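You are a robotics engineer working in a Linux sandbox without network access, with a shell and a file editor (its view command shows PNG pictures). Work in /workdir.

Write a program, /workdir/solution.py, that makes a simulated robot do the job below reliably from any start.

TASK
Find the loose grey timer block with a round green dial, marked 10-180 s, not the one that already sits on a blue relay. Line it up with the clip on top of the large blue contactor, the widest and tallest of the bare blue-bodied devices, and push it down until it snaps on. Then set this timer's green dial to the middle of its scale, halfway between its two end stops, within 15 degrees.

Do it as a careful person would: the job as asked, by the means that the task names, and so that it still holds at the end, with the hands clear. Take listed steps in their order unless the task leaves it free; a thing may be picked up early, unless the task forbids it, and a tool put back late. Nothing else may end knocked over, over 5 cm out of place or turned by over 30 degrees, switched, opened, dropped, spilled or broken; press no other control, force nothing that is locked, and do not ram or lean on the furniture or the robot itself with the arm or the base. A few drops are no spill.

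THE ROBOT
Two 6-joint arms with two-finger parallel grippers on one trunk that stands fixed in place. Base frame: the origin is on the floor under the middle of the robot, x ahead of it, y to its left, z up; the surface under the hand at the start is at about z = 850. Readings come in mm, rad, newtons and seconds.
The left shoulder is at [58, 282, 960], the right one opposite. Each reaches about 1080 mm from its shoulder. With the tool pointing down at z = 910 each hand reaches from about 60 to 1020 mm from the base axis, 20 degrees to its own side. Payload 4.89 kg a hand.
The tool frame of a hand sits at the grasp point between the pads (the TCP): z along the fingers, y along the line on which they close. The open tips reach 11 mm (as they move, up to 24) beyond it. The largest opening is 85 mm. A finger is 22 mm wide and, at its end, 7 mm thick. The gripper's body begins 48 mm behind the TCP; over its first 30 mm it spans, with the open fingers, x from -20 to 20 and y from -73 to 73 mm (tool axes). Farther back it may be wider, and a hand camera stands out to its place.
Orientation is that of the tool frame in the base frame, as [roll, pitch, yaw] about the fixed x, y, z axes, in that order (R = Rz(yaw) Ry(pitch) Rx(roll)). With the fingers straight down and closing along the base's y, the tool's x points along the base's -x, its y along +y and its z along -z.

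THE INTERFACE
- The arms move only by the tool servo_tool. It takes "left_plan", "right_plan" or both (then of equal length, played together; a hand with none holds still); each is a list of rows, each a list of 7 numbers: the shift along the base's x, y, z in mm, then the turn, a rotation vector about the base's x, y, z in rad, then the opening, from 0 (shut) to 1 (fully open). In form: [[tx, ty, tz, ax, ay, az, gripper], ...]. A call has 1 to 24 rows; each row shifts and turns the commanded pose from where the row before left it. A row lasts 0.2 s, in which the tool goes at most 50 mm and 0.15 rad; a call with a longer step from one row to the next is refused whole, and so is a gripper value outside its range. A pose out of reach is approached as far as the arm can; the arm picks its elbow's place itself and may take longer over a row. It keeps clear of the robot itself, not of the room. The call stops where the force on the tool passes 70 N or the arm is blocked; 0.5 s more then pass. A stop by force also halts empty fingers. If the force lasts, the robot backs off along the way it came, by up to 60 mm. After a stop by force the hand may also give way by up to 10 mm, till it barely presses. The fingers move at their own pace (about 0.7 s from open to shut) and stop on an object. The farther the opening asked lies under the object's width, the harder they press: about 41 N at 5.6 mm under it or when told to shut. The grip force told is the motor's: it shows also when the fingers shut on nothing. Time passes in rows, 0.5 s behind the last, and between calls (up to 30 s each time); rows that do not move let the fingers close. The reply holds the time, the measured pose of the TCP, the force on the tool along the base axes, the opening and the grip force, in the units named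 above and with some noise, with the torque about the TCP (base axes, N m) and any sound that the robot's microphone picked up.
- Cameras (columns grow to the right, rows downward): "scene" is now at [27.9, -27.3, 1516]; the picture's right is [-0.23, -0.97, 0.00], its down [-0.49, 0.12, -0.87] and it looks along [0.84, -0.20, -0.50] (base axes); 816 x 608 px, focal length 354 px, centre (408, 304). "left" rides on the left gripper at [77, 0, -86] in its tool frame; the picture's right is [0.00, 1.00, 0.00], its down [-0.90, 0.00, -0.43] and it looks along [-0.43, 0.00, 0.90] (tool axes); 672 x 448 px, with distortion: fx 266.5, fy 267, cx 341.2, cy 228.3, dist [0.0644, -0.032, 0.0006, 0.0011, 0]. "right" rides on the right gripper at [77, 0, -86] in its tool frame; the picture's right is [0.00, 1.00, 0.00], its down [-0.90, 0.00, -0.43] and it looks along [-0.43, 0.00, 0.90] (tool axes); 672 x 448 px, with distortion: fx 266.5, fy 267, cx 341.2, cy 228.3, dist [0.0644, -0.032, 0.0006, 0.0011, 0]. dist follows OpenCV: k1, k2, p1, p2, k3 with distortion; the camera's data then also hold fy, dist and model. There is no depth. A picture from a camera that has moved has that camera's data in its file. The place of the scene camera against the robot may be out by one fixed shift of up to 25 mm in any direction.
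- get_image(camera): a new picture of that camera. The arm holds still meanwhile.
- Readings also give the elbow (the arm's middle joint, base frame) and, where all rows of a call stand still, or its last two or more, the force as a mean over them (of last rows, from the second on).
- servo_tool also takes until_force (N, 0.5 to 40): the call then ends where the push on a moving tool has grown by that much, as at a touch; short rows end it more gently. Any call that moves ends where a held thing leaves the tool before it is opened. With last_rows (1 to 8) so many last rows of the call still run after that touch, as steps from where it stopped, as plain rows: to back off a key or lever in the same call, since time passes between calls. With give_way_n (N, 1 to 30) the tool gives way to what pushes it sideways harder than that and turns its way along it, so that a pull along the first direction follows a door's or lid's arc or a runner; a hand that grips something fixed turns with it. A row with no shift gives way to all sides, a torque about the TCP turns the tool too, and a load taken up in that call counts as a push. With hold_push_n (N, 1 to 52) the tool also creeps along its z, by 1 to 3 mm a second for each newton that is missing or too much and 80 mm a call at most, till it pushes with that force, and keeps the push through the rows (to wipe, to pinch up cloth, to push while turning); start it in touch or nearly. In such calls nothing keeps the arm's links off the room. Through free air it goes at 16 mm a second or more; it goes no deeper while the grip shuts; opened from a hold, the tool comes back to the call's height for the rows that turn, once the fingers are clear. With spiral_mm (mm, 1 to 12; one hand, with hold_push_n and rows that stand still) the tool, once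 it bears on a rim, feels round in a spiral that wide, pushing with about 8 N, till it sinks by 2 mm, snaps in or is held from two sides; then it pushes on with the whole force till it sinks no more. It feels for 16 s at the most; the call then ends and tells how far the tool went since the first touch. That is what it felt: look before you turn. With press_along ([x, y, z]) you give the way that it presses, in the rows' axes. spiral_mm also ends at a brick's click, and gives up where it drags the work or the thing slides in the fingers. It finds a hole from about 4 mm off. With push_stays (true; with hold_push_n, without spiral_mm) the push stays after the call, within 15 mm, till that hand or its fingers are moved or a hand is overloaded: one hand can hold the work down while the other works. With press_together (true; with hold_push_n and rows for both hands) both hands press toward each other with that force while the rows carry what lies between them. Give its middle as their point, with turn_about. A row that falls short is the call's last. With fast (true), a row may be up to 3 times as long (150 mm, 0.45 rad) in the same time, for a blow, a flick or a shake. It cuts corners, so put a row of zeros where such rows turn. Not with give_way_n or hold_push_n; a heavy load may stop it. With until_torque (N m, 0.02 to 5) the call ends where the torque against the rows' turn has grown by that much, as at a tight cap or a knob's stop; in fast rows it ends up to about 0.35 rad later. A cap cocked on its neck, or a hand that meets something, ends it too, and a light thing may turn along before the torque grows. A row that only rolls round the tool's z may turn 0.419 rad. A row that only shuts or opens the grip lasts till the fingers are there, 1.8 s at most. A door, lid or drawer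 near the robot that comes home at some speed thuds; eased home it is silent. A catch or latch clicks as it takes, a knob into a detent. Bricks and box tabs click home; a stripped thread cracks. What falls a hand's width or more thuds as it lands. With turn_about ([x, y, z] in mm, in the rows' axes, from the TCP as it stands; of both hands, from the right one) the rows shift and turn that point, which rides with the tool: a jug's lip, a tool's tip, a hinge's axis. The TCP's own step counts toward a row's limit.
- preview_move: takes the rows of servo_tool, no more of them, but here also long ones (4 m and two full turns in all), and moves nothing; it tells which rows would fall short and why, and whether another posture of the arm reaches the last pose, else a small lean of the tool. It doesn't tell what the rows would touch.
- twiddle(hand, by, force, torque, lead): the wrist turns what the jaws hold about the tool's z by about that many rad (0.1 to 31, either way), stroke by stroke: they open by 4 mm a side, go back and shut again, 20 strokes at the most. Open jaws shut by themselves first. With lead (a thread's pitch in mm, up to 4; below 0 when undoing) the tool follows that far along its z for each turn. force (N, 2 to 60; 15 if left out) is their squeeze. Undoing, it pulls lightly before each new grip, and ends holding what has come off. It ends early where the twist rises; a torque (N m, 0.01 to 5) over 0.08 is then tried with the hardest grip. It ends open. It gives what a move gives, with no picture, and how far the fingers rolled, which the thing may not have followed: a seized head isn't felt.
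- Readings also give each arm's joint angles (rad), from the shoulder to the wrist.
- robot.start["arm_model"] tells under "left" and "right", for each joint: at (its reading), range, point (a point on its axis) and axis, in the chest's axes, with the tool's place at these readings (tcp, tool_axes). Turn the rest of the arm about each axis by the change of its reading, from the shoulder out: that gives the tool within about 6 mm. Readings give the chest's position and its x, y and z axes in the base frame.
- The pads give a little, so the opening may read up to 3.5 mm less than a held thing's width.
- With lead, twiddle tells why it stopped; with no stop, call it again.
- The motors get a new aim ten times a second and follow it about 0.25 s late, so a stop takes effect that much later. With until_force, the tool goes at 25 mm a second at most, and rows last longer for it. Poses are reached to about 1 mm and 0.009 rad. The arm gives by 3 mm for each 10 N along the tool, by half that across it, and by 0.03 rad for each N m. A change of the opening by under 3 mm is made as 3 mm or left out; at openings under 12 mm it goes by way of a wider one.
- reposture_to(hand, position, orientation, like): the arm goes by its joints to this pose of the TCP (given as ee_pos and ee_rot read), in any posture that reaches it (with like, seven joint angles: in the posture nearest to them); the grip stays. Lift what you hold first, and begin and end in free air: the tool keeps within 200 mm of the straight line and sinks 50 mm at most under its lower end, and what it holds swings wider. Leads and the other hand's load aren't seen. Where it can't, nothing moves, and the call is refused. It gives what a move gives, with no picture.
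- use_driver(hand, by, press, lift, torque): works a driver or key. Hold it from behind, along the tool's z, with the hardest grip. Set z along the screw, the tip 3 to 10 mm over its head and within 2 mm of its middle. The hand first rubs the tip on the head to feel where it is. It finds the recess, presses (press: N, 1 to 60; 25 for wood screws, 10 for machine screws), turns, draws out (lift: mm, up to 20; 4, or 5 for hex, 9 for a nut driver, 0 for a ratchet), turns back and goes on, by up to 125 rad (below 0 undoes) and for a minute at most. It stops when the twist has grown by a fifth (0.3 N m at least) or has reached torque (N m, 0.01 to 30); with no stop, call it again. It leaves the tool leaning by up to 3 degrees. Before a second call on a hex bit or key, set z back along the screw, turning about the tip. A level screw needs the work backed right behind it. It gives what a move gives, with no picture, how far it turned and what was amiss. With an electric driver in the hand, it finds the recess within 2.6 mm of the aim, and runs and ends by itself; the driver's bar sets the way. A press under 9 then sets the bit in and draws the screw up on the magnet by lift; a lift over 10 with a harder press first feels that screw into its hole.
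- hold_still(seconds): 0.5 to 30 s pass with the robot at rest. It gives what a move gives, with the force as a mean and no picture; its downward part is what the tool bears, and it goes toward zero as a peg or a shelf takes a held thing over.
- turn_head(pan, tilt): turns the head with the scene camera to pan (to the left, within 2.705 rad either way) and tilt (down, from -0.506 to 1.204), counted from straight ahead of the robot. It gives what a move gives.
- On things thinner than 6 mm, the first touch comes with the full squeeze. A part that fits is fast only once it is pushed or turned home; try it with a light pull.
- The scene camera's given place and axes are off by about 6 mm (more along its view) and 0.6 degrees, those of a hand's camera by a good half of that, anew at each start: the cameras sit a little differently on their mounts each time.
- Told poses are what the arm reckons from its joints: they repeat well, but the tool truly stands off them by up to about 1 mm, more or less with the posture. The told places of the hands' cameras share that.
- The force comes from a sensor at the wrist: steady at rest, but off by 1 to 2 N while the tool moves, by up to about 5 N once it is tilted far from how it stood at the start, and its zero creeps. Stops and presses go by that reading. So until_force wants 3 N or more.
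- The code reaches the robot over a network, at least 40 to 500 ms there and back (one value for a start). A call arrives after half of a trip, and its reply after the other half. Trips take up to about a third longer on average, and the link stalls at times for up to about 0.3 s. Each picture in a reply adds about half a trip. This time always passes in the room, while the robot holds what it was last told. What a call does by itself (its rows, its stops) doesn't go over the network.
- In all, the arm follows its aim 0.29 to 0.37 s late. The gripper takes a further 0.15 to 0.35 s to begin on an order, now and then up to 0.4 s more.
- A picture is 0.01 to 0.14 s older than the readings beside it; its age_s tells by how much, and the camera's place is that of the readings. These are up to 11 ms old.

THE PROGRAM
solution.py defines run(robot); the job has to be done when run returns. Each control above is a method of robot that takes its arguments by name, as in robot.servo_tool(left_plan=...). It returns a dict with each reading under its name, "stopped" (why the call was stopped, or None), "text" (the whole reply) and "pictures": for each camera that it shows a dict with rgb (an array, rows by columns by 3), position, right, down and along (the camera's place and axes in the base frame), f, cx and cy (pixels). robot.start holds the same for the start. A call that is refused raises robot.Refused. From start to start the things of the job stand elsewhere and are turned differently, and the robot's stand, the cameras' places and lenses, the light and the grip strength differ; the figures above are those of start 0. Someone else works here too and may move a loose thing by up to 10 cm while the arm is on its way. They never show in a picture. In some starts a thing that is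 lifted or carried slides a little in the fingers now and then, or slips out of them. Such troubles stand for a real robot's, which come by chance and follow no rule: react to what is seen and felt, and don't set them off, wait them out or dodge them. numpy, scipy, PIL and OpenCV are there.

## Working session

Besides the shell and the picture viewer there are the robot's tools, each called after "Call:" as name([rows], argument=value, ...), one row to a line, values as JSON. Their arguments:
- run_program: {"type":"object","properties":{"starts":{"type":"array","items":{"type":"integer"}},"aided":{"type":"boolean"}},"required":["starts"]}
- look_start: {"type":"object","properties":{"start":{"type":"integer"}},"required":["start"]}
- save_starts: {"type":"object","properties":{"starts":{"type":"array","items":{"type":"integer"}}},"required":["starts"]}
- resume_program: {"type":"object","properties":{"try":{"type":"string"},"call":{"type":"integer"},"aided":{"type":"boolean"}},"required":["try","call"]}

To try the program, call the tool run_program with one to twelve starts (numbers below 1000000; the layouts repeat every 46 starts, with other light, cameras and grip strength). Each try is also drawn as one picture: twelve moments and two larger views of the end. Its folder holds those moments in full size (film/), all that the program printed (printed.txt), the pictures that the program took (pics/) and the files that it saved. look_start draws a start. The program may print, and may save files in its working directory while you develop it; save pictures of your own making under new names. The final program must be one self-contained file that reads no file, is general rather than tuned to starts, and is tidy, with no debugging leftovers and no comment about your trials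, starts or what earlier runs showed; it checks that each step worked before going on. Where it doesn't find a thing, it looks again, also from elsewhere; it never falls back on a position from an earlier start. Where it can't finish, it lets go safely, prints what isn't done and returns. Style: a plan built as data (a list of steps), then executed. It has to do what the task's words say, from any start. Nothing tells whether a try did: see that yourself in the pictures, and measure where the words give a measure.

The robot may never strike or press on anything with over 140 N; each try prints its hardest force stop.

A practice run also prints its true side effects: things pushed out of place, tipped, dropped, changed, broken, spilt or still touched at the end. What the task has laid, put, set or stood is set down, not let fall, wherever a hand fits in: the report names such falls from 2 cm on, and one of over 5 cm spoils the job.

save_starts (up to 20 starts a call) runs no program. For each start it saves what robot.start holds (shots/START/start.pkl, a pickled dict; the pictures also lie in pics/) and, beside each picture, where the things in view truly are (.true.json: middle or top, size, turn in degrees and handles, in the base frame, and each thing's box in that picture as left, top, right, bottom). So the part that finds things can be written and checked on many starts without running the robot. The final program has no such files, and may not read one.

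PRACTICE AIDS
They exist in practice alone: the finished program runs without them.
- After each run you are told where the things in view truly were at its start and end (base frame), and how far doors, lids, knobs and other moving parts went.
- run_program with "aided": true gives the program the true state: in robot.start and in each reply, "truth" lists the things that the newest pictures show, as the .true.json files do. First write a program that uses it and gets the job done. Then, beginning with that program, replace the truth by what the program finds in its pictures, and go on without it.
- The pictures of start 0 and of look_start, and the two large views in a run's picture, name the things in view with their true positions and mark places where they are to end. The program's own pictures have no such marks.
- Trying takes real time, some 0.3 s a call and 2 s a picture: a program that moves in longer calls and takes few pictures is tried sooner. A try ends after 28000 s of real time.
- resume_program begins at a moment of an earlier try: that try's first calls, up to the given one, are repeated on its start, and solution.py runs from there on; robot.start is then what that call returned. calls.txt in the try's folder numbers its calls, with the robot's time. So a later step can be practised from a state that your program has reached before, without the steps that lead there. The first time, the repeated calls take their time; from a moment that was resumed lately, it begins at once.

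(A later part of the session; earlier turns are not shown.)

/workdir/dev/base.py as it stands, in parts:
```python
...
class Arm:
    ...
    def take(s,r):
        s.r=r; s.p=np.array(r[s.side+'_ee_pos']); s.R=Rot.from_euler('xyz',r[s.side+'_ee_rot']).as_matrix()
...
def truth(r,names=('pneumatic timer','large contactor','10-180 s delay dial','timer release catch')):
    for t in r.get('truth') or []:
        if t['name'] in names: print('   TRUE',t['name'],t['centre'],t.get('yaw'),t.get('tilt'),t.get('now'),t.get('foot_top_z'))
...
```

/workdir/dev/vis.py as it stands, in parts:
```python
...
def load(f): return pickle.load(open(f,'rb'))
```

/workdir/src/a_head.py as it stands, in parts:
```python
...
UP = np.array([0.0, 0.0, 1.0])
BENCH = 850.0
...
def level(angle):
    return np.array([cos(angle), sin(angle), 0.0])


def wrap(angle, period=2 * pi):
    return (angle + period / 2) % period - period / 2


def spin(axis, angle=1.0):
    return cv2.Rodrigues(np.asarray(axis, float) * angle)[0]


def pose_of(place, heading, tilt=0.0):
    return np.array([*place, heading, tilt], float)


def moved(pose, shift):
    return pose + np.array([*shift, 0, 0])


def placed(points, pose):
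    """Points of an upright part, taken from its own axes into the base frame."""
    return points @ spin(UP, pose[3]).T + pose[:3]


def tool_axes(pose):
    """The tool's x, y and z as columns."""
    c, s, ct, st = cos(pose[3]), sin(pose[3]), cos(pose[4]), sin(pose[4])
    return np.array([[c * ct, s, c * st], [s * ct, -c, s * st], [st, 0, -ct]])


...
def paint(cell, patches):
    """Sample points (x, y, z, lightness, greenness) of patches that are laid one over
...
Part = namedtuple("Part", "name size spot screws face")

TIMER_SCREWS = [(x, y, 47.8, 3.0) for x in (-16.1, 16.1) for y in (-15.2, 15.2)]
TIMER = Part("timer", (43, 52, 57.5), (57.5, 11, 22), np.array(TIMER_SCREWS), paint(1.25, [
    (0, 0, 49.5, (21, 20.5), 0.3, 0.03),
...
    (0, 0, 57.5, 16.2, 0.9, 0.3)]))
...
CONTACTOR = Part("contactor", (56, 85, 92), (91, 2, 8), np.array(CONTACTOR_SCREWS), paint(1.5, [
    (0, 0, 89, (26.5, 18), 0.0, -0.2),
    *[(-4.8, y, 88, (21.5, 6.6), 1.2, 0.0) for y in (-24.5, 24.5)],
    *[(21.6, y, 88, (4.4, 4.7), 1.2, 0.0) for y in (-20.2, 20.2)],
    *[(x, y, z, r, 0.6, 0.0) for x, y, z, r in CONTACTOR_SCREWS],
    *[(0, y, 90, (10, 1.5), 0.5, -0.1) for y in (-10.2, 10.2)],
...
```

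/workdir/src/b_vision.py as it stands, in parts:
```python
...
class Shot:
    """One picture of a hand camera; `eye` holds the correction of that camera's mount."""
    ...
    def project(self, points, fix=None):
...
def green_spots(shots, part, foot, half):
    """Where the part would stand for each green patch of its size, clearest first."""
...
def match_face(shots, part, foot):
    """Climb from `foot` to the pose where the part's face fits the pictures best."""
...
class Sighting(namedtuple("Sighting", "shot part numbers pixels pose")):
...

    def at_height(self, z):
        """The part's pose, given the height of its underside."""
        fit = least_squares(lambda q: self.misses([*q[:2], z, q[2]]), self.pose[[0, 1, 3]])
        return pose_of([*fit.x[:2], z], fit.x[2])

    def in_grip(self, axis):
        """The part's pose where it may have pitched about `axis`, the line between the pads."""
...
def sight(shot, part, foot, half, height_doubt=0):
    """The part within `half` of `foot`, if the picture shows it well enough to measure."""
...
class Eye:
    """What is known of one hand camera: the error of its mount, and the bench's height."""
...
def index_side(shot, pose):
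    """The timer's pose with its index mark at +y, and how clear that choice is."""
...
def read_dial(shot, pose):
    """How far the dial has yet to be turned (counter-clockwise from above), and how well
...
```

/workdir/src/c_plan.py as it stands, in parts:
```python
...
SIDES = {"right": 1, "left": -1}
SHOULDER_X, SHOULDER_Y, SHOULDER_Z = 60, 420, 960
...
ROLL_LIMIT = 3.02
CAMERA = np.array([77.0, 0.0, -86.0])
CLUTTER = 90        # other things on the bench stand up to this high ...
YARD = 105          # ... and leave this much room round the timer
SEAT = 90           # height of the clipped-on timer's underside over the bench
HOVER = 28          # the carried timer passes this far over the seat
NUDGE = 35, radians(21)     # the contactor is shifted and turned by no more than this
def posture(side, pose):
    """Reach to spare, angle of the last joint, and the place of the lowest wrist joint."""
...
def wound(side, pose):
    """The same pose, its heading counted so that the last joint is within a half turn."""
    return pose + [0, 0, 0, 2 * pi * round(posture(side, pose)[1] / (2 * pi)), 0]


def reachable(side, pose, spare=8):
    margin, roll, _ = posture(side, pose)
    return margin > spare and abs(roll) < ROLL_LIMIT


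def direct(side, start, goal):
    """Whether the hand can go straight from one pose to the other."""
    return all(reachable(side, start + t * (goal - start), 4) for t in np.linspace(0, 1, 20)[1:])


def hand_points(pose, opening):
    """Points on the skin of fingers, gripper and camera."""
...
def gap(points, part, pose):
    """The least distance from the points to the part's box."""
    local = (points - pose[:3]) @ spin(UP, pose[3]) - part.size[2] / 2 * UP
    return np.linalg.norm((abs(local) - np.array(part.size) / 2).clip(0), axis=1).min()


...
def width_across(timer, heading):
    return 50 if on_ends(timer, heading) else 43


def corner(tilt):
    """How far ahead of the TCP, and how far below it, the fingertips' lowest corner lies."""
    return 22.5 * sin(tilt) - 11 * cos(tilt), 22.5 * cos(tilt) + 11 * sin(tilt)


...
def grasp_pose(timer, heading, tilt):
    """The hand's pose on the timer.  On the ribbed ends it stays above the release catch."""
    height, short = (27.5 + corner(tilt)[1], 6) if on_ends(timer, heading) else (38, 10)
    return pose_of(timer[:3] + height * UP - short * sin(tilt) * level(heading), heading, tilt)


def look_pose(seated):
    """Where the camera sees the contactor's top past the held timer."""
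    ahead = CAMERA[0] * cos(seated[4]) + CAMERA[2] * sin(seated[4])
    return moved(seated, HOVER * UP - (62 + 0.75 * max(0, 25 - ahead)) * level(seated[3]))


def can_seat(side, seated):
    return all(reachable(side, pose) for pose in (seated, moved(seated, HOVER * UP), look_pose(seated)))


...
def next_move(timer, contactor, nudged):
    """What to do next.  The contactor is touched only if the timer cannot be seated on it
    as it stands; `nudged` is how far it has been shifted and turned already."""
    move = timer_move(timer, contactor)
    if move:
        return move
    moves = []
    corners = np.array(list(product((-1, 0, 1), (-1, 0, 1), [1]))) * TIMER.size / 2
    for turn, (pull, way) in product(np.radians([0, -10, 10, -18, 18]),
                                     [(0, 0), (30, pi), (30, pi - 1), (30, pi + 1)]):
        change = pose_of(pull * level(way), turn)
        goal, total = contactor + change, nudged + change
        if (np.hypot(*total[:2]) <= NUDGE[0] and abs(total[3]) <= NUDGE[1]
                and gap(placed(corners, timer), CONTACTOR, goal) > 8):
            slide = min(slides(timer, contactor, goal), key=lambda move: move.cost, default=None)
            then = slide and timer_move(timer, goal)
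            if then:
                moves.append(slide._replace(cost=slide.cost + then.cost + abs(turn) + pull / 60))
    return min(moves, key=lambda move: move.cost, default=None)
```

```bash
cd /workdir; python3 - <<'E'
c=open('src/c_plan.py').read()
c=c.replace("""        if (np.hypot(*total[:2]) <= NUDGE[0] and abs(total[3]) <= NUDGE[1]
                and gap(placed(corners, timer), CONTACTOR, goal) > 8):""","""        in_lane = not pull or abs(goal[1] - timer[1]) < max(YARD - 50, abs(contactor[1] - timer[1]) - 20)
        if (np.hypot(*total[:2]) <= NUDGE[0] and abs(total[3]) <= NUDGE[1] and in_lane
                and gap(placed(corners, timer), CONTACTOR, goal) > 8):""")
c+='''def view_pose(target, heading, tilt, distance, off_axis):
    """The pose whose camera has `target` at this distance, `off_axis` from the tool's z."""
    pose = pose_of([0, 0, 0], heading, tilt)
    ray = np.array([-sin(off_axis), 0, cos(off_axis)])
    return moved(pose, target - tool_axes(pose) @ (CAMERA + distance * ray))


def best_view(side, target, roll, tilt, distance, slant, standing):
    """The free and reachable view of `target` that comes nearest to the wished one.
    `slant` is the line of sight's angle from the plumb; `standing` lists (part, pose)."""
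    views = []
    for heading, lean, off_axis, farther in product(np.radians(range(-180, 180, 10)), np.radians(range(15, 60, 10)),
                                                    np.radians([5, 15, 25, 35]), (0, 25, 50)):
        pose = wound(side, view_pose(target, heading, lean, distance + farther, off_axis))
        if reachable(side, pose, 12):
            views.append((abs(posture(side, pose)[1] - roll) + abs(lean - tilt)
                          + 3 * abs(lean - off_axis - slant) + farther / 80, pose))
    for _, pose in sorted(views, key=lambda view: view[0]):
        points = hand_points(pose, 85)
        high = points[:, 2].min() > BENCH + CLUTTER - 15 and posture(side, pose)[2][2] > BENCH + CLUTTER + 65
        if high and all(gap(points, part, place) > 15 for part, place in standing):
            return pose
    return None


def dial_pose(dial, heading, tilt):
    """The hand's pose with the fingertips' corners beside the dial, just over the timer's top."""
    ahead, below = corner(tilt)
    return pose_of(dial + (below + 1.5) * UP - ahead * level(heading), heading, tilt)


def dial_stroke(side, dial, turn, near):
    """Tilt and the two headings of a stroke that gives as much of `turn` as the arm can,
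    beginning if possible near the heading `near`."""
    strokes = []
    for tilt in np.radians([15, 25, 35, 45, 55, 62]):
        circle = sorted((wound(side, dial_pose(dial, heading, tilt)) for heading in np.radians(range(0, 360, 2))),
                        key=lambda pose: pose[3] * np.sign(turn))
        for free, arc in groupby(circle, key=lambda pose: reachable(side, moved(pose, 20 * UP), 12)):
            headings = np.array([pose[3] for pose in arc])
            for start in headings if free else []:
                swing = min(abs(turn), abs(headings[-1] - start))
                cost = -3 * swing + tilt + 0.2 * abs(start - near)
                strokes.append((cost, tilt, start, start + math.copysign(swing, turn)))
    return min(strokes)[1:] if strokes else None


'''
open('src/c_plan.py','w').write(c)
E
cat > src/d_hand.py <<'E'
# -------------------------------------------------------------------- motion

class Setback(Exception):
    """A step did not work out; the plan says where to go on from."""


class Hand:
    """One arm with its gripper and camera.  `aim` is the pose it was last told."""

    TRAVEL = BENCH + 195        # the TCP's height between jobs: over all that stands on the bench

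    def __init__(self, robot, side):
        self.robot, self.side = robot, side
        self.eye = Eye()
        self.opening = 85
        self.snapped = False
        self.aim = pose_of([0, 0, 0], pi)
        self.read(robot.start)
        self.resync()

    def read(self, reply):
        self.place = np.array(reply[f"{self.side}_ee_pos"], float)
        self.axes = Rotation.from_euler("xyz", reply[f"{self.side}_ee_rot"]).as_matrix()
        self.force = np.array(reply[f"{self.side}_ft_force"], float)
        self.width = reply[f"{self.side}_width"]
        self.snapped |= any(line.startswith("heard") and "snap" in line for line in reply["text"].splitlines())

    def pose(self):
        """The measured pose."""
        heading = self.aim[3] + wrap(math.atan2(self.axes[0, 1], -self.axes[1, 1]) - self.aim[3])
        return pose_of(self.place, heading, math.atan2(self.axes[:, 2] @ level(heading), -self.axes[2, 2]))

    def resync(self):
        self.aim, self.aim_axes = self.pose(), self.axes

    def follow(self, poses, **options):
        """Go through the poses, a row each.  True if the robot stopped on the way."""
        for first in range(0, len(poses), 24):
            rows = []
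            for pose in poses[first:first + 24]:
                axes = tool_axes(pose)
                turn = Rotation.from_matrix(axes @ self.aim_axes.T).as_rotvec()
                rows.append([float(value) for value in (*(pose - self.aim)[:3], *turn, self.opening / 85)])
                self.aim, self.aim_axes = pose.copy(), axes
            reply = self.robot.servo_tool(**{f"{self.side}_plan": rows}, **options)
            self.read(reply)
            if reply["stopped"]:
                self.resync()
                self.stopped = reply["stopped"]
                return True
        return False

    def line(self, goal, step, turn=0.13):
        way = goal - self.aim
        count = math.ceil(max(1, np.linalg.norm(way[:3]) / step, math.hypot(*way[3:]) / turn))
        return [self.aim + way * (i + 1) / count for i in range(count)]

    def move(self, goal, step=40, turn=0.13):
        if self.follow(self.line(goal, step, turn)):
            raise Setback(f"the {self.side} hand was stopped: {self.stopped}")

    def feel(self, goal, step=3, force=4):
        """Move until something is touched.  True if so."""
        return self.follow(self.line(goal, step), until_force=force)

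    def trim(self):
        """Take out what the measured place is short of the aim."""
        goal, self.aim = self.aim, pose_of(self.place, *self.aim[3:])
        self.move(goal)

    def rest(self):
        """The force on the tool, as a mean at rest."""
        self.follow([self.aim] * 3)
        return self.force

    def jaws(self, opening):
        self.opening = opening
        self.follow([self.aim])

    def raised(self, pose):
        """The pose at travel height, drawn toward the shoulder as far as reach needs."""
        pose = moved(pose, max(0, self.TRAVEL - pose[2]) * UP)
        inward = np.array([SHOULDER_X - pose[0], -SIDES[self.side] * SHOULDER_Y - pose[1], 0])
        while posture(self.side, pose)[0] < 8 and np.linalg.norm(inward) > 0:
            pose = moved(pose, 4 * inward / np.linalg.norm(inward))
        return pose

    def fly(self, goal):
        """Go to a pose by way of travel height, unwinding the wrist near the body if need be."""
        goal = wound(self.side, goal)
        stations = [self.raised(self.aim), self.raised(goal), goal]
        if not direct(self.side, *stations[:2]):
            hub = [680, -150 * SIDES[self.side], self.TRAVEL + 45]
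            stations[1:1] = [pose_of(hub, self.aim[3]), pose_of(hub, goal[3])]
        for station in stations:
            if abs(station - self.aim).max() > 0.01:
                self.move(station)

    def look(self):
        return Shot(self.robot.get_image(camera=self.side)["pictures"][self.side], self.eye)


E
cat > src/e_job.py <<'E'
# ----------------------------------------------------------------- the steps

SURVEY = [[(770, -110), (770, 10)], [(690, -50), (690, 70)], [(830, -200), (830, -80)], [(790, 90), (790, 190)]]


class Job:
    """The steps of the job and what is known so far."""

    def __init__(self, robot):
        self.hands = {side: Hand(robot, side) for side in SIDES}
        self.hand = self.hands["right"]
        self.poses = {}                 # of the two parts, by name
        self.nudged = np.zeros(5)
        self.surveys = 0
        self.move = None
        self.held = None                # the held timer's pose relative to the hand's
        self.seated = False

    # ---- looking

    def standing(self):
        return [(part, self.poses[part.name]) for part in (TIMER, CONTACTOR)]

    def use(self, side):
        """Work with this hand from now on; the other one waits out of the way."""
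        self.hand = self.hands[side]
        for other in self.hands.values():
            if other is not self.hand:
                park(other)

    def view(self, part, roll, tilt, distance, slant):
        """A picture of the part's top from as near to the wished view as can be."""
        hand = self.hand
        top = self.poses[part.name][:3] + part.size[2] * UP
        pose = best_view(hand.side, top, roll, radians(tilt), distance, radians(slant), self.standing())
        if pose is None:
            raise Setback(f"no free view of the {part.name}")
        hand.opening = 85
        hand.fly(pose)
        return hand.look()

    def update(self, part, shot, half=120):
        """Measure a part that stands about where it was.  How far it lies from there, or None."""
        before = self.poses[part.name]
        foot = np.array([*before[:2], self.hand.eye.bench + SEAT * (self.seated and part is TIMER)])
        seen = sight(shot, part, foot, half)
        if seen is None:
            return None
        pose = seen.at_height(foot[2])
        pose[3] = before[3] + wrap(pose[3] - before[3], pi if part is TIMER else 2 * pi)
        self.poses[part.name] = pose
        return np.hypot(*(pose - before)[:2]) + 40 * abs(pose - before)[3]

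    def roll(self, inward=0):
        """An angle of the last joint this many degrees short of its nearer limit."""
        return math.copysign(ROLL_LIMIT - radians(inward), posture(self.hand.side, self.hand.aim)[1])

    def calibrate(self):
        """Learn how the working hand's camera sits, from several views of the two parts."""
        eye = self.hand.eye
        groups = {part.name: [] for part in (TIMER, CONTACTOR)}
        views = [(CONTACTOR, self.roll(5), 45, 170, 30), (CONTACTOR, self.roll(45), 35, 215, 25),
                 (TIMER, self.roll(75), 25, 175, 15), (TIMER, self.roll(5), 55, 165, 25),
                 (TIMER, self.roll(5), 25, 150, 0)]
        for wanted, *view in views:
            shot = self.view(wanted, *view)
            for part, pose in self.standing():
                near = np.linalg.norm(shot.place - pose[:3] - part.size[2] * UP) < 240
                seen = (near or part is wanted) and sight(shot, part, np.array([*pose[:2], eye.bench]), 120)
                if not seen:
                    continue
                group = groups[part.name]
                if group and np.hypot(*(seen.pose - group[0].pose)[:2]) > 18:
                    group.clear()
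                group.append(seen.like(group[0]) if group and part is TIMER else seen)
                self.poses[part.name] = pose_of([*seen.pose[:2], eye.bench], pose[3])
        if min(map(len, groups.values())) == 0 or sum(map(len, groups.values())) < 4:
            raise Setback("the parts do not show from close by")
        if not eye.calibrate(list(groups.values())):
            raise Setback("the close views do not agree")

    # ---- steps

    def find(self):
        """The timer that stands on the bench itself, and the tallest bare contactor."""
        self.use("right")
        hand = self.hand
        found = {}
        for _ in SURVEY:
            stations = SURVEY[self.surveys % len(SURVEY)]
            shots = []
            for station in stations:
                hand.opening = 85
                hand.fly(hand.raised(pose_of([*station, BENCH + 260], radians(-15), radians(35))))
                shots.append(hand.look())
            middle = np.array([*np.mean(stations, axis=0) + [130, 0], hand.eye.bench])
            for part in (TIMER, CONTACTOR):
                fits = [match_face(shots, part, spot) for spot in green_spots(shots, part, middle, 300)]
                fits = [fit for fit in fits if fit[0] > 0.6 and abs(fit[1][2] - middle[2]) < 8]
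                if fits and part.name not in found:
                    found[part.name] = max(fits, key=lambda fit: fit[0])[1]
            if len(found) == 2:
                self.poses = found
                return
            self.surveys += 1
        raise Setback("the timer or the contactor is not in sight")

    def measure(self):
        """Both parts' exact poses, and which end of the timer bears the index mark."""
        if not self.hand.eye.calibrated:
            self.calibrate()
        for inward in (5, 40, 75):
            shot = self.view(TIMER, self.roll(inward), 25, 150, 0)
            if self.update(TIMER, shot) is not None:
                self.poses["timer"], clearness = index_side(shot, self.poses["timer"])
                if clearness > 0.12:
                    break
        else:
            raise Setback("the timer's top does not show")
        if self.update(CONTACTOR, self.view(CONTACTOR, self.roll(5), 45, 180, 30)) is None:
            raise Setback("the contactor's top does not show")

    def arrange(self):
        """Turn the timer, or if need be the contactor, until one arm can do the carry."""
        for _ in range(8):
            move = self.move = next_move(self.poses["timer"], self.poses["contactor"], self.nudged)
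            if move is None:
                raise Setback("the contactor is out of reach")
            self.use(move.side)
            if not self.hand.eye.calibrated:
                self.hand.fly(self.hand.raised(move.take))
                self.calibrate()
            if move.kind == "seat":
                return
            (self.turn_timer if move.kind == "timer" else self.slide_contactor)(move)
        raise Setback("the parts will not come into reach")

    def take_timer(self, move):
        """Close the jaws on the timer, after a last look from just above it."""
        hand = self.hand
        quarter = pi / 2 * round((move.take[3] - self.poses["timer"][3]) / (pi / 2))
        for _ in range(3):
            timer = self.poses["timer"]
            grasp = wound(hand.side, grasp_pose(timer, timer[3] + quarter, move.take[4]))
            if not reachable(hand.side, grasp, 4):
                raise Setback("the timer has been moved")
            hand.opening = width_across(timer, grasp[3]) + 12
            hand.fly(moved(grasp, (BENCH + 100 + corner(grasp[4])[1] - grasp[2]) * UP))
            off = self.update(TIMER, hand.look())
            if off is None or off > 15:
                raise Setback("the timer has been moved")
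            if off < 6:
                break
        timer = self.poses["timer"]
        grasp = wound(hand.side, grasp_pose(timer, timer[3] + quarter, move.take[4]))
        hand.move(pose_of([*grasp[:2], hand.aim[2]], *grasp[3:]))
        if hand.feel(grasp, step=5, force=5):
            raise Setback("something is in the way of the fingers")
        hand.jaws(0)
        self.held = hand.axes.T @ (timer[:3] - hand.place), timer[3] - hand.pose()[3]
        if abs(hand.width - width_across(timer, grasp[3])) > 3:
            raise Setback("the timer is not square in the jaws")

    def held_pose(self):
        """Where the held timer should be, going by the last measurement."""
        hand = self.hand
        return pose_of(hand.place + hand.axes @ self.held[0], hand.pose()[3] + self.held[1])

    def check_grip(self):
        if self.hand.width < 38:
            self.held = None
            raise Setback("the timer has slipped out of the jaws")

    def let_go(self):
        """Set the held timer down on what is under it, open and rise."""
        hand = self.hand
        hand.feel(moved(hand.aim, (hand.eye.bench - self.held_pose()[2] - 6) * UP), step=2)
        self.poses["timer"] = self.held_pose()
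        self.held = None
        hand.jaws(min(85, hand.width + 12))
        hand.move(moved(hand.aim, 45 * UP), step=15)

    def turn_timer(self, move):
        hand = self.hand
        self.take_timer(move)
        hand.move(moved(hand.aim, 4 * UP))
        timer, start = self.poses["timer"], hand.aim
        turns = np.linspace(0, move.leave[3] - move.take[3], 2 + int(abs(move.leave[3] - move.take[3]) / 0.1))
        if hand.follow([swung(start, timer[:3], turn) for turn in turns[1:]]):
            raise Setback(f"the turn of the timer was stopped: {hand.stopped}")
        self.check_grip()
        self.let_go()
        if self.update(TIMER, hand.look()) is None:
            raise Setback("the timer does not show after its turn")

    def slide_contactor(self, move):
        hand = self.hand
        before = self.poses["contactor"]
        hand.opening = 85
        hand.fly(moved(move.take, 25 * UP))
        off = self.update(CONTACTOR, hand.look())
        if off is None or off > 6:
            raise Setback("the contactor has been moved")
        if hand.feel(move.take):
            raise Setback("something is in the way of the fingers")
        hand.jaws(0)
        if hand.width > 50:
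            hand.move(move.leave, step=4, turn=0.03)
        hand.jaws(85)
        hand.move(moved(hand.aim, 25 * UP))
        off = self.update(CONTACTOR, self.view(CONTACTOR, self.roll(5), 45, 180, 30))
        self.nudged += self.poses["contactor"] - before
        if off is None:
            raise Setback("the contactor does not show after its turn")

    def pick_up(self):
        hand = self.hand
        self.take_timer(self.move)
        hand.move(moved(hand.aim, (SEAT + HOVER) * UP), step=25)
        self.check_grip()

    def line_up(self):
        """Look at the held timer and the contactor together: the hand's pose that seats it."""
        hand = self.hand
        for _ in range(4):
            seated = self.seating(0)
            if not (can_seat(hand.side, seated, 3) and direct(hand.side, hand.aim, look_pose(seated))):
                raise Setback("the contactor has been moved out of this grasp's reach")
            hand.move(look_pose(seated), step=25)
            self.check_grip()
            shot = hand.look()
            expected = self.held_pose()
            seen = sight(shot, TIMER, expected[:3], 30, height_doubt=15)
            if seen is None:
                raise Setback("the held timer does not show")
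            timer = seen.in_grip(hand.axes[:, 1])
            self.held = (hand.axes.T @ (timer[:3] - hand.place),
                         self.held[1] + wrap(timer[3] - expected[3], pi))
            off = self.update(CONTACTOR, shot)
            if off is None:
                raise Setback("the contactor is not where it was")
            if off < 12:
                return self.seating(timer[4] if abs(timer[4]) > radians(1) else 0)
        raise Setback("the contactor does not stay in place")

    def seating(self, pitch):
        """The hand's pose that has the held timer level on the contactor's clip."""
        contactor, now = self.poses["contactor"], self.hand.pose()
        heading = self.move.leave[3] + wrap(contactor[3] - self.held[1] - self.move.leave[3], pi)
        pose = pose_of([0, 0, 0], heading, now[4] - pitch)
        return moved(pose, contactor[:3] + SEAT * UP - tool_axes(pose) @ self.held[0])

    def snap_on(self):
        hand = self.hand
        for along, across in [(0, 0), (0, 0), (1.5, 0), (-1.5, 0), (0, 1.5), (0, -1.5)]:
            seated = self.line_up()
            seated = moved(seated, along * level(seated[3]) + across * level(seated[3] + pi / 2))
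            hand.move(moved(seated, HOVER * UP), step=25)
            hand.move(moved(seated, 9 * UP), step=10)
            hand.trim()
            hand.snapped = False
            free = hand.rest()
            self.check_grip()
            hand.feel(moved(seated, -8 * UP), step=1.5)
            for _ in range(8):
                push = (hand.rest() - free)[2]
                debug('push', hand.place - seated[:3], hand.force - free, hand.snapped)
                if hand.snapped or push > 34:
                    break
                hand.move(moved(hand.aim, -4 * UP), step=2)
            hand.move(hand.pose(), step=5)
            if hand.snapped:
                self.seated = True
                self.poses["timer"] = self.held_pose()
                self.held = None
                hand.jaws(hand.width + 12)
                hand.move(moved(hand.aim, 20 * UP), step=10)
                return
            hand.move(moved(seated, HOVER * UP), step=15)
        raise Setback("the timer does not snap on")

    def dial_error(self):
        """How far the dial has yet to be turned, from a fresh picture."""
        hand = self.hand
        for view in (None, (self.roll(5), 35, 150, 10), (self.roll(40), 45, 170, 25)):
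            shot = self.view(TIMER, *view) if view else hand.look()
            if self.update(TIMER, shot) is not None:
                turn, score = read_dial(shot, self.poses["timer"])
                debug('dial', np.degrees(turn), score, np.degrees(self.poses["timer"][3]))
                if score > 0.4:
                    return turn
        raise Setback("the dial cannot be read")

    def set_dial(self):
        """Turn the dial in strokes, pressing down so that the contactor stays put."""
        hand = self.hand
        for _ in range(12):
            turn = self.dial_error()
            if abs(turn) <= radians(4):
                return
            dial = self.poses["timer"][:3] + 49.5 * UP
            stroke = dial_stroke(hand.side, dial, turn, hand.aim[3])
            if stroke is None:
                raise Setback("the dial is out of reach")
            tilt, start, end = stroke
            grip = dial_pose(dial, start, tilt)
            hand.opening = 48
            hand.fly(moved(grip, 20 * UP))
            if self.update(TIMER, hand.look(), 40) is None:
                continue
            dial = self.poses["timer"][:3] + 49.5 * UP
            grip = dial_pose(dial, start, tilt)
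            hand.move(moved(grip, 10 * UP))
            hand.trim()
            free = hand.rest()
            if hand.feel(grip, step=2):
                hand.move(moved(hand.aim, 1.5 * UP))
            hand.jaws(0)
            debug('grip', hand.width, hand.place - grip[:3], hand.force - free, np.degrees(stroke))
            if 30 < hand.width < 39:
                pressed = moved(hand.aim, -9 * UP)
                hand.move(pressed, step=3)
                debug('pressed', hand.place - grip[:3], hand.force - free)
                turns = np.linspace(0, end - start, 2 + int(abs(end - start) / 0.1))
                hand.follow([swung(pressed, dial, angle) for angle in turns[1:]])
                debug('turned', hand.place - swung(grip, dial, end - start)[:3], hand.force - free)
                hand.move(moved(hand.aim, 9 * UP), step=5)
            hand.jaws(48)
            hand.move(moved(hand.aim, 20 * UP), step=10)
        raise Setback("the dial does not reach mid-scale")

    def withdraw(self):
        for hand in self.hands.values():
            hand.move(hand.raised(hand.aim))

    def make_safe(self):
        """After a setback: put down what is held, open, and get clear."""
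        hand = self.hand
        if self.held is not None and hand.width > 38:
            if self.held_pose()[2] > hand.eye.bench + 30:
                hand.move(moved(hand.aim, max(0, hand.eye.bench + SEAT + HOVER - self.held_pose()[2]) * UP))
                hand.move(pose_of([*self.move.take[:2], hand.aim[2]], *self.move.take[3:]), step=25)
                hand.move(moved(hand.aim, (hand.eye.bench + 25 - self.held_pose()[2]) * UP), step=25)
            self.let_go()
        self.held = None
        hand.jaws(max(hand.opening, min(85, hand.width + 12)))
        hand.move(hand.raised(hand.aim))


def swung(pose, centre, angle):
    """The pose turned about the plumb line through `centre`."""
    return pose_of(centre + spin(UP, angle) @ (pose[:3] - centre), pose[3] + angle, pose[4])


def park(hand):
    place = [470, -400 * SIDES[hand.side], BENCH + 300]
    if np.linalg.norm(hand.aim[:3] - place) > 5:
        hand.move(hand.raised(hand.aim))
        hand.move(pose_of(place, np.clip(hand.aim[3], radians(30), radians(330))))


# Each step: what it does, how, and the step to go back to if it does not work out.
Step = namedtuple("Step", "text action back_to")
PLAN = [
    Step("find the timer and the contactor", Job.find, Job.find),
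    Step("measure them from close by", Job.measure, Job.find),
    Step("bring them within one arm's reach", Job.arrange, Job.find),
    Step("pick up the timer", Job.pick_up, Job.find),
    Step("snap it onto the contactor", Job.snap_on, Job.find),
    Step("set the dial to mid-scale", Job.set_dial, Job.set_dial),
    Step("take the hands away", Job.withdraw, Job.withdraw),
]
SETBACKS = 8


def run(robot):
    job = Job(robot)
    actions = [step.action for step in PLAN]
    index = setbacks = 0
    while index < len(PLAN):
        step = PLAN[index]
        try:
            step.action(job)
            debug('done', step.text)
            index += 1
        except (Setback, robot.Refused) as trouble:
            print(f"Could not {step.text}: {trouble}.")
            setbacks += 1
            try:
                job.make_safe()
            except (Setback, robot.Refused) as more:
                print(f"Could not get clear: {more}.")
            if setbacks > SETBACKS:
                print("Not done: " + "; ".join(step.text for step in PLAN[actions.index(step.back_to):]) + ".")
                return
            index = actions.index(step.back_to)
    print("The timer is on the contactor and its dial is at mid-scale.")
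E
python3 - <<'E'
p='/workdir/src/b_vision.py'; b=open(p).read()
b=b.replace('''    def at_height(self, z):''','''    def like(self, other):
        """A timer's screws look the same after a half turn: number them as `other` does."""
        if abs(wrap(self.pose[3] - other.pose[3])) < pi / 2:
            return self
        return self._replace(numbers=[3 - number for number in self.numbers], pose=self.pose + [0, 0, 0, pi, 0])

    def at_height(self, z):''')
open(p,'w').write(b)
p='/workdir/src/c_plan.py'; b=open(p).read()
b=b.replace('''def can_seat(side, seated):
    return all(reachable(side, pose) for''','''def can_seat(side, seated, spare=8):
    return all(reachable(side, pose, spare) for''')
open(p,'w').write(b)
E
cat > src/z_dev.py <<'E'


# ---------------- DEV ONLY
import pickle, time
np.set_printoptions(precision=1, suppress=True, linewidth=200)
_log = None; _R = None
def debug(*a):
    _log.write(f"[{_R.t:.0f}s c{_R.n}] " + ' '.join(f'{x:.2f}' if isinstance(x, float) else str(x) for x in a) + '\n'); _log.flush()
class _Spy:
    def __init__(s, robot): s.r = robot; s.start = robot.start; s.Refused = robot.Refused; s.t = 0; s.n = 0; s.truth = {}; s.last = robot.start; s.said = ''
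    def servo_tool(s, **k):
        r = s.r.servo_tool(**k); s.t = r['t']; s.n += 1; s.last = r
        if r['stopped'] and 'as was asked' not in r['stopped']: debug('STOP', r['stopped'])
        for l in r['text'].split('\n'):
            if l.startswith('heard'): debug(l)
        return r
    def get_image(s, camera):
        r = s.r.get_image(camera=camera); s.n += 1
        T = {}
        for t in r.get('truth') or []: T.setdefault(t['name'], t)
        s.truth.update(T)
        pickle.dump({'pic': r['pictures'][camera], 'truth': r.get('truth'), 'last': {k: v for k, v in s.last.items() if k not in ('pictures', 'truth')}, 'fix': _J.hand.eye.fix, 'bench': _J.hand.eye.bench}, open(f'p{s.n:03d}.pkl', 'wb'))
        o = ''
        for n in ('pneumatic timer', 'large contactor'):
            if n in T: o += f" {n[:5]} {T[n]['centre']} y{T[n]['yaw']} t{T[n]['tilt']}"
        for n in ('10-180 s delay dial', 'timer release catch'):
            if n in T: o += f" {n[-5:]} {T[n]['now']}"
        if o and o != s.said: debug('  truth' + o.replace('.0', '')); s.said = o
        return r
_J = None
def _wrapm(name, after):
    f = getattr(Job, name)
    def g(self, *a, **k):
        r = f(self, *a, **k); after(self, a, r); return r
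    setattr(Job, name, g)
_P = lambda p: f'{p[:3]} y{math.degrees(wrap(p[3])):.1f}'
_wrapm('update', lambda j, a, r: debug(' see', a[0].name, 'NONE' if r is None else _P(j.poses[a[0].name]) + f' off {r:.1f}'))
_wrapm('calibrate', lambda j, a, r: debug(' calib', j.hand.side, j.hand.eye.error, j.hand.eye.fix[:3], np.degrees(j.hand.eye.fix[3:]), j.hand.eye.bench))
_wrapm('take_timer', lambda j, a, r: debug(' took', j.hand.width, j.held[0]))
_wrapm('line_up', lambda j, a, r: debug(' held', j.held[0], math.degrees(wrap(j.held[1])), _P(j.held_pose()), 'tilt %.1f>%.1f' % (math.degrees(j.hand.pose()[4]), math.degrees(r[4]))))
_nm = next_move
def next_move(*a):
    m = _nm(*a); debug(' plan', m and f'{m.kind} {m.side} tilt {math.degrees(m.take[4]):.0f} {math.degrees(m.take[3]):.0f}>{math.degrees(m.leave[3]):.0f}'); return m
_run = run; _init = Job.__init__; _print = print
def print(*a): _print(*a); debug('PRINT', *a)
def _i(self, robot):
    global _J; _J = self; _init(self, robot)
Job.__init__ = _i
def run(robot):
    global _log, _R
    _log = open('log.txt', 'w'); _R = _Spy(robot); _run(_R)
E
cat > build.sh <<'E'
#!/bin/bash
cd /workdir; cat src/a_head.py src/b_vision.py src/c_plan.py src/d_hand.py src/e_job.py > solution.py
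if [ "$1" = final ]; then sed -i '/^ *debug(/d' solution.py; else cat src/z_dev.py >> solution.py; fi
python3 -m pyflakes solution.py 2>/dev/null; python3 -c "import ast;ast.parse(open('solution.py').read())"; wc -l solution.py
E
chmod +x build.sh; ./build.sh
```

```text
1142 solution.py
```

Call:
run_program(starts=[2], aided=true)

```text
start 2: the program ran to its end; ended at 139 s after 100 calls; force stops 0; side effects: none; picture: runs/013_start2/film.png
truly, at the start (base frame, mm): large contactor middle [1017.0, -77.0, 896.0], turned 85.0 degrees; 10-180 s delay dial middle [880.0, -120.0, 903.0], turned to -90.0 degrees (shut -135.0, open 135.0); level timer mode dial middle [799.0, 138.0, 915.0], turned to -0.0 degrees (shut -135.0, open 135.0); level timer range dial middle [812.0, 139.0, 915.0], turned to -0.0 degrees (shut -135.0, open 135.0); level timer time dial middle [825.0, 139.0, 917.0], turned to -0.0 degrees (shut -135.0, open 135.0); phase monitor middle [823.0, 113.0, 890.0], turned -90.0 degrees; time relay middle [823.0, 92.0, 890.0], turned -90.0 degrees; level timer middle [815.0, 136.0, 882.0], turned -88.0 degrees; time relay middle [824.0, 69.0, 890.0], turned -90.0 degrees; push-button contact block middle [798.0, 21.0, 863.0], turned -87.0 degrees; float switch middle [810.0, 193.0, 871.0], turned -112.0 degrees; float middle [805.0, 196.0, 865.0], slid to 5.0 (shut 0.0, open 8.0); float switch lead middle [844.0, 165.0, 899.0]; current dial middle [869.0, 50.0, 926.0], turned to 0.0 degrees (shut -135.0, open 135.0); starter stop button middle [869.0, 36.0, 922.0], slid to 4.0 (shut 0.0, open 4.0); starter start button middle [870.0, 20.0, 926.0], slid to 0.0 (shut 0.0, open 4.0)
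truly, at the end (base frame, mm): large contactor middle [958.0, -92.0, 896.0], turned 76.0 degrees; 10-180 s delay dial middle [957.0, -92.0, 993.0], turned to -0.6 degrees (shut -135.0, open 135.0); pneumatic timer middle [957.0, -92.0, 965.0], turned -104.0 degrees; timer release catch middle [936.0, -87.0, 959.0], turned to -0.0 degrees (shut 0.0, open 16.0); starter start button middle [870.0, 20.0, 926.0], slid to 0.0 (shut 0.0, open 4.0); starter stop button middle [869.0, 36.0, 922.0], slid to 4.0 (shut 0.0, open 4.0); current dial middle [869.0, 50.0, 926.0], turned to 0.0 degrees (shut -135.0, open 135.0); motor starter middle [869.0, 34.0, 887.0], turned -89.0 degrees; power relay middle [1075.0, -18.0, 863.0], turned -92.0 degrees; contact carrier middle [964.0, 118.0, 924.0], slid to -0.0 (shut 0.0, open 4.0); latching relay middle [1063.0, 34.0, 861.0], turned -87.0 degrees; time relay middle [824.0, 69.0, 890.0], turned -90.0 degrees; control relay middle [962.0, 118.0, 889.0], turned -89.0 degrees; dimmer module middle [1133.0, -11.0, 862.0], turned -94.0 degrees; push-button contact block middle [798.0, 21.0, 863.0], turned -87.0 degrees; terminal screwdriver middle [865.0, -265.0, 865.0], turned -2.0 degrees
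truly, parts that move: 10-180 s delay dial turns from -135 (shut) to 135 (open) degrees: -90 at the start, -90 to -0.6 on the way, -0.6 at the end; level timer mode dial turns from -135 (shut) to 135 (open) degrees: -0 at the start, -0 to -0 on the way, -0 at the end; level timer range dial turns from -135 (shut) to 135 (open) degrees: -0 at the start, -0 to -0 on the way, -0 at the end; level timer time dial turns from -135 (shut) to 135 (open) degrees: -0 at the start, -0 to -0 on the way, -0 at the end; float slides from 0 (shut) to 8 (open) mm: 5 at the start, 5 to 5 on the way, 5 at the end; current dial turns from -135 (shut) to 135 (open) degrees: 0 at the start, 0 to 0 on the way, 0 at the end; starter stop button slides from 0 (shut) to 4 (open) mm: 4 at the start, 4 to 4 on the way, 4 at the end; starter start button slides from 0 (shut) to 4 (open) mm: 0 at the start, 0 to 0 on the way, 0 at the end
The timer is on the contactor and its dial is at mid-scale.
```

```bash
cd /workdir; cat runs/013_start2/log.txt; wc -l src/*
```

```text
[9s c4]   truth pneum [880, -120, 875] y-90 t0 large [1017, -77, 896] y85 t0  dial -90 catch -0
[11s c6]   truth pneum [880, -120, 875] y-90 t0 large [1017, -77, 896] y85 t0  dial -90
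[11s c6] done find the timer and the contactor
[16s c9]   truth pneum [880, -120, 875] y-90 t0 large [959, -93, 896] y83 t0  dial -90 catch -0
[36s c25]  calib right 0.85 [ 1.3 -0.8 -6.2] [ 0.1 -0.4  0.1] 850.35
[41s c29]  see timer [ 879.5 -119.4  850.3] y-90.0 off 3.1
[46s c33]  see contactor [956.1 -91.8 850.3] y83.4 off 2.6
[46s c33] done measure them from close by
[46s c33]  plan seat right tilt 25 360>353
[46s c33] done bring them within one arm's reach
[50s c37]  see timer [ 879.5 -119.4  850.3] y-90.0 off 0.1
[58s c40]  took 42.80 [-11.5   0.4  36.8]
[60s c41] done pick up the timer
[61s c43]   truth pneum [894, -84, 993] y-96 t0 large [959, -93, 896] y83 t0  dial -90 catch -0
[61s c43]  see contactor [956.8 -92.1 850.3] y83.4 off 0.8
[61s c43]  held [-10.3   0.4  34.6] -89.67 [893.7 -83.9 971. ] y-96.3 tilt 24.8>24.8
[69s c48] heard: snap
[70s c49] push [ 0.2 -0.1  2.7] [0.5 0.5 1.4] True
[74s c52] done snap it onto the contactor
[74s c53]   truth pneum [957, -93, 965] y-97 t0 large [959, -93, 896] y84 t0  dial -90 catch -0
[74s c53]  see timer [956.4 -92.2 940.3] y-96.8 off 0.7
[74s c53] dial -90.00 0.61 263.20
[79s c57]  see timer [956.8 -91.8 940.3] y-96.8 off 0.6
[87s c62] grip 33.20 [-0.3  0.1 -0.5] [ 0.5 -1.7  0.6] [ 45. 364. 320.]
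[88s c63] pressed [-0.8 -0.7 -0.7] [ 1.7 -3.5 13.5]
[91s c64] turned [-1.6  1.1 -1. ] [-1.6 -3.  14.4]
[95s c68]   truth pneum [957, -92, 965] y-101 t0 large [958, -92, 896] y79 t0  dial -51.2 catch -0
[95s c68]  see timer [956.7 -90.8 940.3] y-101.4 off 4.2
[95s c68] dial -52.00 0.63 258.58
[100s c72]  see timer [956.4 -90.6 940.3] y-101.3 off 0.4
[108s c77] grip 34.10 [-0.3 -0.2  0. ] [-0.5 -0.3  0.3] [ 55. 362. 316.]
[109s c78] pressed [-0.5 -0.2 -0.2] [ 1.3  0.  13.3]
[112s c79] turned [-0.1 -0.6 -0.4] [ 2.2 -1.4 15.3]
[116s c83]   truth pneum [957, -92, 965] y-104 t0 large [958, -92, 896] y76 t0  dial -8.2 catch -0
[116s c83]  see timer [956.7 -91.2 940.3] y-104.2 off 2.7
[116s c83] dial -8.00 0.61 255.83
[121s c87]  see timer [956.4 -91.3 940.3] y-104.3 off 0.3
[129s c92] grip 33.50 [ 0.3 -0.2  0.1] [ 0.7 -0.7  2.7] [ 25. 362. 354.]
[131s c93] pressed [ 0.1 -0.3  0.1] [ 2.  -0.3 14.2]
[132s c94] turned [ 0.1 -0.2  0.1] [ 0.8 -0.9 13.8]
[136s c98]   truth pneum [957, -92, 965] y-104 t0 large [958, -92, 896] y76 t0  dial -0.6 catch -0
[136s c98]  see timer [956.5 -91.1 940.3] y-104.2 off 0.2
[136s c98] dial -2.00 0.65 255.78
[136s c98] done set the dial to mid-scale
[139s c100] done take the hands away
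[139s c100] PRINT The timer is on the contactor and its dial is at mid-scale.
  101 src/a_head.py
  231 src/b_vision.py
  260 src/c_plan.py
  102 src/d_hand.py
  397 src/e_job.py
   51 src/z_dev.py
 1142 total
```

```bash
cd /workdir; cat > dev/cal.py <<'E'
import sys,glob,time,pickle,os
exec(open('/workdir/src/a_head.py').read()+open('/workdir/src/b_vision.py').read())
np.set_printoptions(precision=2,suppress=True,linewidth=160)
def collect(fs):
    eye=Eye(); G={}
    for f in fs:
        d=pickle.load(open(f,'rb')); T={t['name']:t for t in d['truth'] or []}; s=Shot(d['pic'],eye)
        for part,n,dz in((TIMER,'pneumatic timer',25),(CONTACTOR,'large contactor',46)):
            if n not in T: continue
            foot=np.array(T[n]['centre'])-[0,0,dz]
            if abs(foot[2]-850)>2: continue
            g=sight(s,part,foot,40)
            if g and np.linalg.norm(s.place-foot-part.size[2]*UP)<260:
                L=G.setdefault((part.name,*np.round(foot[:2]),T[n]['yaw']),[]); L.append(g.like(L[0]) if L and part is TIMER else g)
    return eye,[g for g in G.values() if len(g)>1]
def go(fs):
    eye,G=collect(fs); print(fs[0][5:],[len(g) for g in G])
    for freef,frees in((0,0),(0,1),(1,0),(1,1)):
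        def res(q):
            o=[]
            for g,(x,y,a) in zip(G,q[10:].reshape(-1,3)):
                for s in g:
                    P=s.part.screws[s.numbers,:3]*[1+q[8+(s.part is TIMER)]]*[1,1,0]+s.part.screws[s.numbers,2:3]*UP
                    m=(s.shot.project(placed(P,[x,y,q[6],a]),q[:6])-s.shot.middle)*(1+q[7])+s.shot.middle-s.pixels
                    o+=[2*m.mean(0)/0.5,(m-m.mean(0)).ravel()/0.15]
            return np.concatenate(o+[q[:3]/5,q[3:6]/0.008,[(q[6]-850)/2,q[7]/(0.05 if freef else 1e-5)],q[8:10]/(0.05 if frees else 1e-5)])
        r=least_squares(res,np.r_[np.zeros(6),850,0,0,0,np.ravel([g[0].pose[[0,1,3]] for g in G])],loss='soft_l1',x_scale='jac'); q=r.x
        print('  cost %.0f'%r.cost,q[:3],np.degrees(q[3:6]),'bench %.1f f%%,sC%%,sT%%'%q[6],100*q[7:10])
if __name__=='__main__':
  go(['runs/012_start0/%s.pkl'%n for n in 'c0 c1 t0 t1 t2 Xpre Ypre'.split()])
  go(sorted(glob.glob('runs/006_start45/c?.pkl'))+['runs/006_start45/t0.pkl'])
  go(sorted(glob.glob('runs/005_start1/*.pkl')))
  go(sorted(glob.glob('runs/013_start2/p0[0-3]*.pkl')))
E
python3 dev/cal.py
```

```text
012_start0/c0.pkl [3, 5]
  cost 99 [-1.38 -2.86 -1.33] [ 0.55 -0.07  0.15] bench 853.0 f%,sC%,sT% [ 0.  0. -0.]
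  cost 20 [-2.05 -2.21 -1.64] [ 0.18 -0.25  0.2 ] bench 849.9 f%,sC%,sT% [-0.    3.63  1.81]
  cost 99 [-1.41 -2.51 -2.73] [ 0.41 -0.07  0.14] bench 852.8 f%,sC%,sT% [ 1.  0. -0.]
  cost 20 [-1.96 -2.48 -0.34] [ 0.28 -0.22  0.2 ] bench 849.8 f%,sC%,sT% [-0.85  3.71  1.92]
006_start45/c0.pkl [4, 8]
  cost 172 [ 0.73 -3.38 -2.43] [-0.14 -0.7   0.61] bench 850.4 f%,sC%,sT% [ 0.  0. -0.]
  cost 29 [ 1.95 -3.36 -7.94] [ 0.23 -0.13 -0.13] bench 850.1 f%,sC%,sT% [0.   3.92 2.4 ]
  cost 162 [ 0.8  -3.92 -3.82] [-0.01 -0.67  0.57] bench 850.0 f%,sC%,sT% [ 1.22  0.   -0.  ]
  cost 29 [ 2.01 -3.51 -8.17] [ 0.26 -0.1  -0.13] bench 850.1 f%,sC%,sT% [0.31 3.84 2.26]
005_start1/c10.pkl [12, 10]
  cost 291 [-1.23  0.69 -1.71] [-0.14 -0.13  0.02] bench 850.6 f%,sC%,sT% [ 0.  0. -0.]
  cost 67 [-1.08  0.06 -5.21] [ 0.18 -0.04 -0.07] bench 849.2 f%,sC%,sT% [-0.    3.87  2.27]
  cost 286 [-1.24  0.53 -2.56] [-0.15 -0.14  0.03] bench 850.3 f%,sC%,sT% [ 0.85  0.   -0.  ]
  cost 67 [-1.08  0.07 -5.17] [ 0.18 -0.04 -0.07] bench 849.2 f%,sC%,sT% [-0.04  3.88  2.28]
013_start2/p004.pkl [6, 7]
  cost 127 [ 0.26 -1.86 -4.1 ] [ 0.56 -0.42  0.4 ] bench 851.6 f%,sC%,sT% [ 0.  0. -0.]
  cost 33 [ 1.71 -0.24 -6.66] [-0.08 -0.3   0.08] bench 849.6 f%,sC%,sT% [0.   4.01 2.39]
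  cost 124 [ 0.12 -1.71 -5.68] [ 0.46 -0.49  0.41] bench 851.7 f%,sC%,sT% [ 0.99  0.   -0.  ]
  cost 33 [ 1.67 -0.22 -7.02] [-0.1  -0.31  0.09] bench 849.6 f%,sC%,sT% [0.23 3.98 2.34]
```

```bash
cd /workdir; cat > dev/cal2.py <<'E'
from cal import *
sets=[['runs/012_start0/%s.pkl'%n for n in 'c0 c1 t0 t1 t2 Xpre Ypre'.split()],sorted(glob.glob('runs/006_start45/c?.pkl'))+['runs/006_start45/t0.pkl'],sorted(glob.glob('runs/005_start1/*.pkl')),sorted(glob.glob('runs/013_start2/p0[0-3]*.pkl'))]
data=[collect(fs)[1] for fs in sets]
def model(m):
    T=np.array([(x,y,m[2]) for x in(-m[0],m[0]) for y in(-m[1],m[1])])
    C=np.array([(x,y,m[6]) for x in(-5.1-m[3],-5.1,-5.1+m[3]) for y in(-m[4],m[4])]+[(m[5],y,m[8]) for y in(-m[7],m[7])]); return T,C
def res(q):
    T,C=model(q); o=[]; k=9
    for G in data:
        fix=q[k:k+6]; k+=6; o+=[fix[:3]/5,fix[3:]/0.008]
        for g in G:
            x,y,a=q[k:k+3]; k+=3
            for s in g:
                m=s.shot.project(placed((T if s.part is TIMER else C)[s.numbers],[x,y,850,a]),fix)-s.pixels
                o+=[2*m.mean(0)/0.5,(m-m.mean(0)).ravel()/0.15]
    return np.concatenate(o)
q0=np.r_[16.5,15.5,47.8,14.5,25.4,22.9,87,20.5,87,np.concatenate([np.r_[np.zeros(6),np.ravel([g[0].pose[[0,1,3]] for g in G])] for G in data])]
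r=least_squares(res,q0,loss='soft_l1',x_scale='jac'); print(r.cost,r.x[:9]); print(r.x[9:].reshape(-1,12))
E
cd dev; sed -i "s#'runs/#'/workdir/runs/#g" cal2.py; python3 cal2.py
```

```text
120.5494527452308 [16.37 15.48 48.2  14.5  25.4  22.89 86.29 20.49 86.37]
[[  -2.02   -2.32   -1.73    0.     -0.      0.    978.66  -61.06    6.14  830.53  -70.79    1.57]
 [   2.02   -4.08   -7.27    0.01   -0.     -0.    830.23  -70.29    1.57  750.62  -35.47    5.63]
 [  -1.02    0.28   -5.36    0.     -0.     -0.    780.3   -70.84    1.57  812.94    4.14    1.34]
 [   1.56   -0.33   -6.33   -0.     -0.01    0.    956.6   -92.      1.46  879.32 -119.27    4.71]]
```

```bash
cd /workdir; python3 - <<'E'
p='src/a_head.py'; a=open(p).read()
a=a[:a.index('TIMER_SCREWS =')]+'''TIMER_SCREWS = [(x, y, 48.2, 3.05) for x in (-16.4, 16.4) for y in (-15.5, 15.5)]
TIMER = Part("timer", (43, 52, 57.5), (57.5, 11, 22), np.array(TIMER_SCREWS), paint(1.25, [
    (0, 0, 49.5, (21, 21), 0.3, 0.03),
    *[(x, y, z, r, 0.1, 0.0) for x, y, z, r in TIMER_SCREWS],
    *[(x, y, z, 0.7 * r, 0.5, 0.0) for x, y, z, r in TIMER_SCREWS],
    (0, 0, 57.5, 16.5, 0.9, 0.3)]))

CONTACTOR_SCREWS = ([(x, y, 86.3, 3.8) for x in (-19.6, -5.1, 9.4) for y in (-25.4, 25.4)]
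                    + [(22.9, y, 86.3, 2.9) for y in (-20.5, 20.5)])
CONTACTOR = Part("contactor", (56, 85, 92), (91, 2, 8), np.array(CONTACTOR_SCREWS), paint(1.5, [
    (0, 0, 89, (27.5, 18.7), 0.0, -0.2),
    *[(-5, y, 87, (22.3, 6.9), 1.2, 0.0) for y in (-25.4, 25.4)],
    *[(22.5, y, 87, (4.6, 4.9), 1.2, 0.0) for y in (-21, 21)],
    *[(x, y, z, r, 0.6, 0.0) for x, y, z, r in CONTACTOR_SCREWS],
    *[(0, y, 90, (10.5, 1.5), 0.5, -0.1) for y in (-10.6, 10.6)],
    (0, 0, 91, (9, 4), 0.75, 0.35)]))

# The index mark on the timer's top tells its two ends apart.
INDEX = paint(0.25, [(0, 19.6, 49.5, (3.5, 1.0), 1, 0), (0, 19.6, 49.5, (0.8, 1.0), 0, 0)])

# The print on the dial, upright; halfway between the stops it is turned by MID_SCALE.
MID_SCALE = radians(-19)
LEGEND = paint(0.5, [(0, 0, 57.5, 14.6, 1, 0)] + [(x, y, 57.5, size, 0, 0) for x, y, size in [
    (-0.3, 2.9, (4.6, 1.4)), (-0.5, -1.5, (6.3, 1.2)),
    (10.6, -4.3, (2.1, 1.5)), (-0.3, 11.8, (2.1, 1.5)), (-11.6, -3.8, (3.3, 1.5))]])


'''
open(p,'w').write(a)
p='src/e_job.py'; a=open(p).read()
a=a.replace("-9 * UP)\n                hand.move(pressed","-14 * UP)\n                hand.move(pressed").replace("hand.move(moved(hand.aim, 9 * UP), step=5)","hand.move(moved(hand.aim, 14 * UP), step=5)")
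open(p,'w').write(a)
E
./build.sh
cat > dev/sum.py <<'E'
import sys,re,glob
for d in sorted(glob.glob(f'/workdir/runs/{sys.argv[1]}*')):
    print('==',d.split('/')[-1]); pat=sys.argv[2] if len(sys.argv)>2 else 'plan|PRINT|STOP|heard|push|held|calib|NONE'
    for l in open(d+'/log.txt'):
        if re.search(pat,l): print(re.sub(r' +',' ',l.rstrip())[:170])
E
```

```text
1142 solution.py
```

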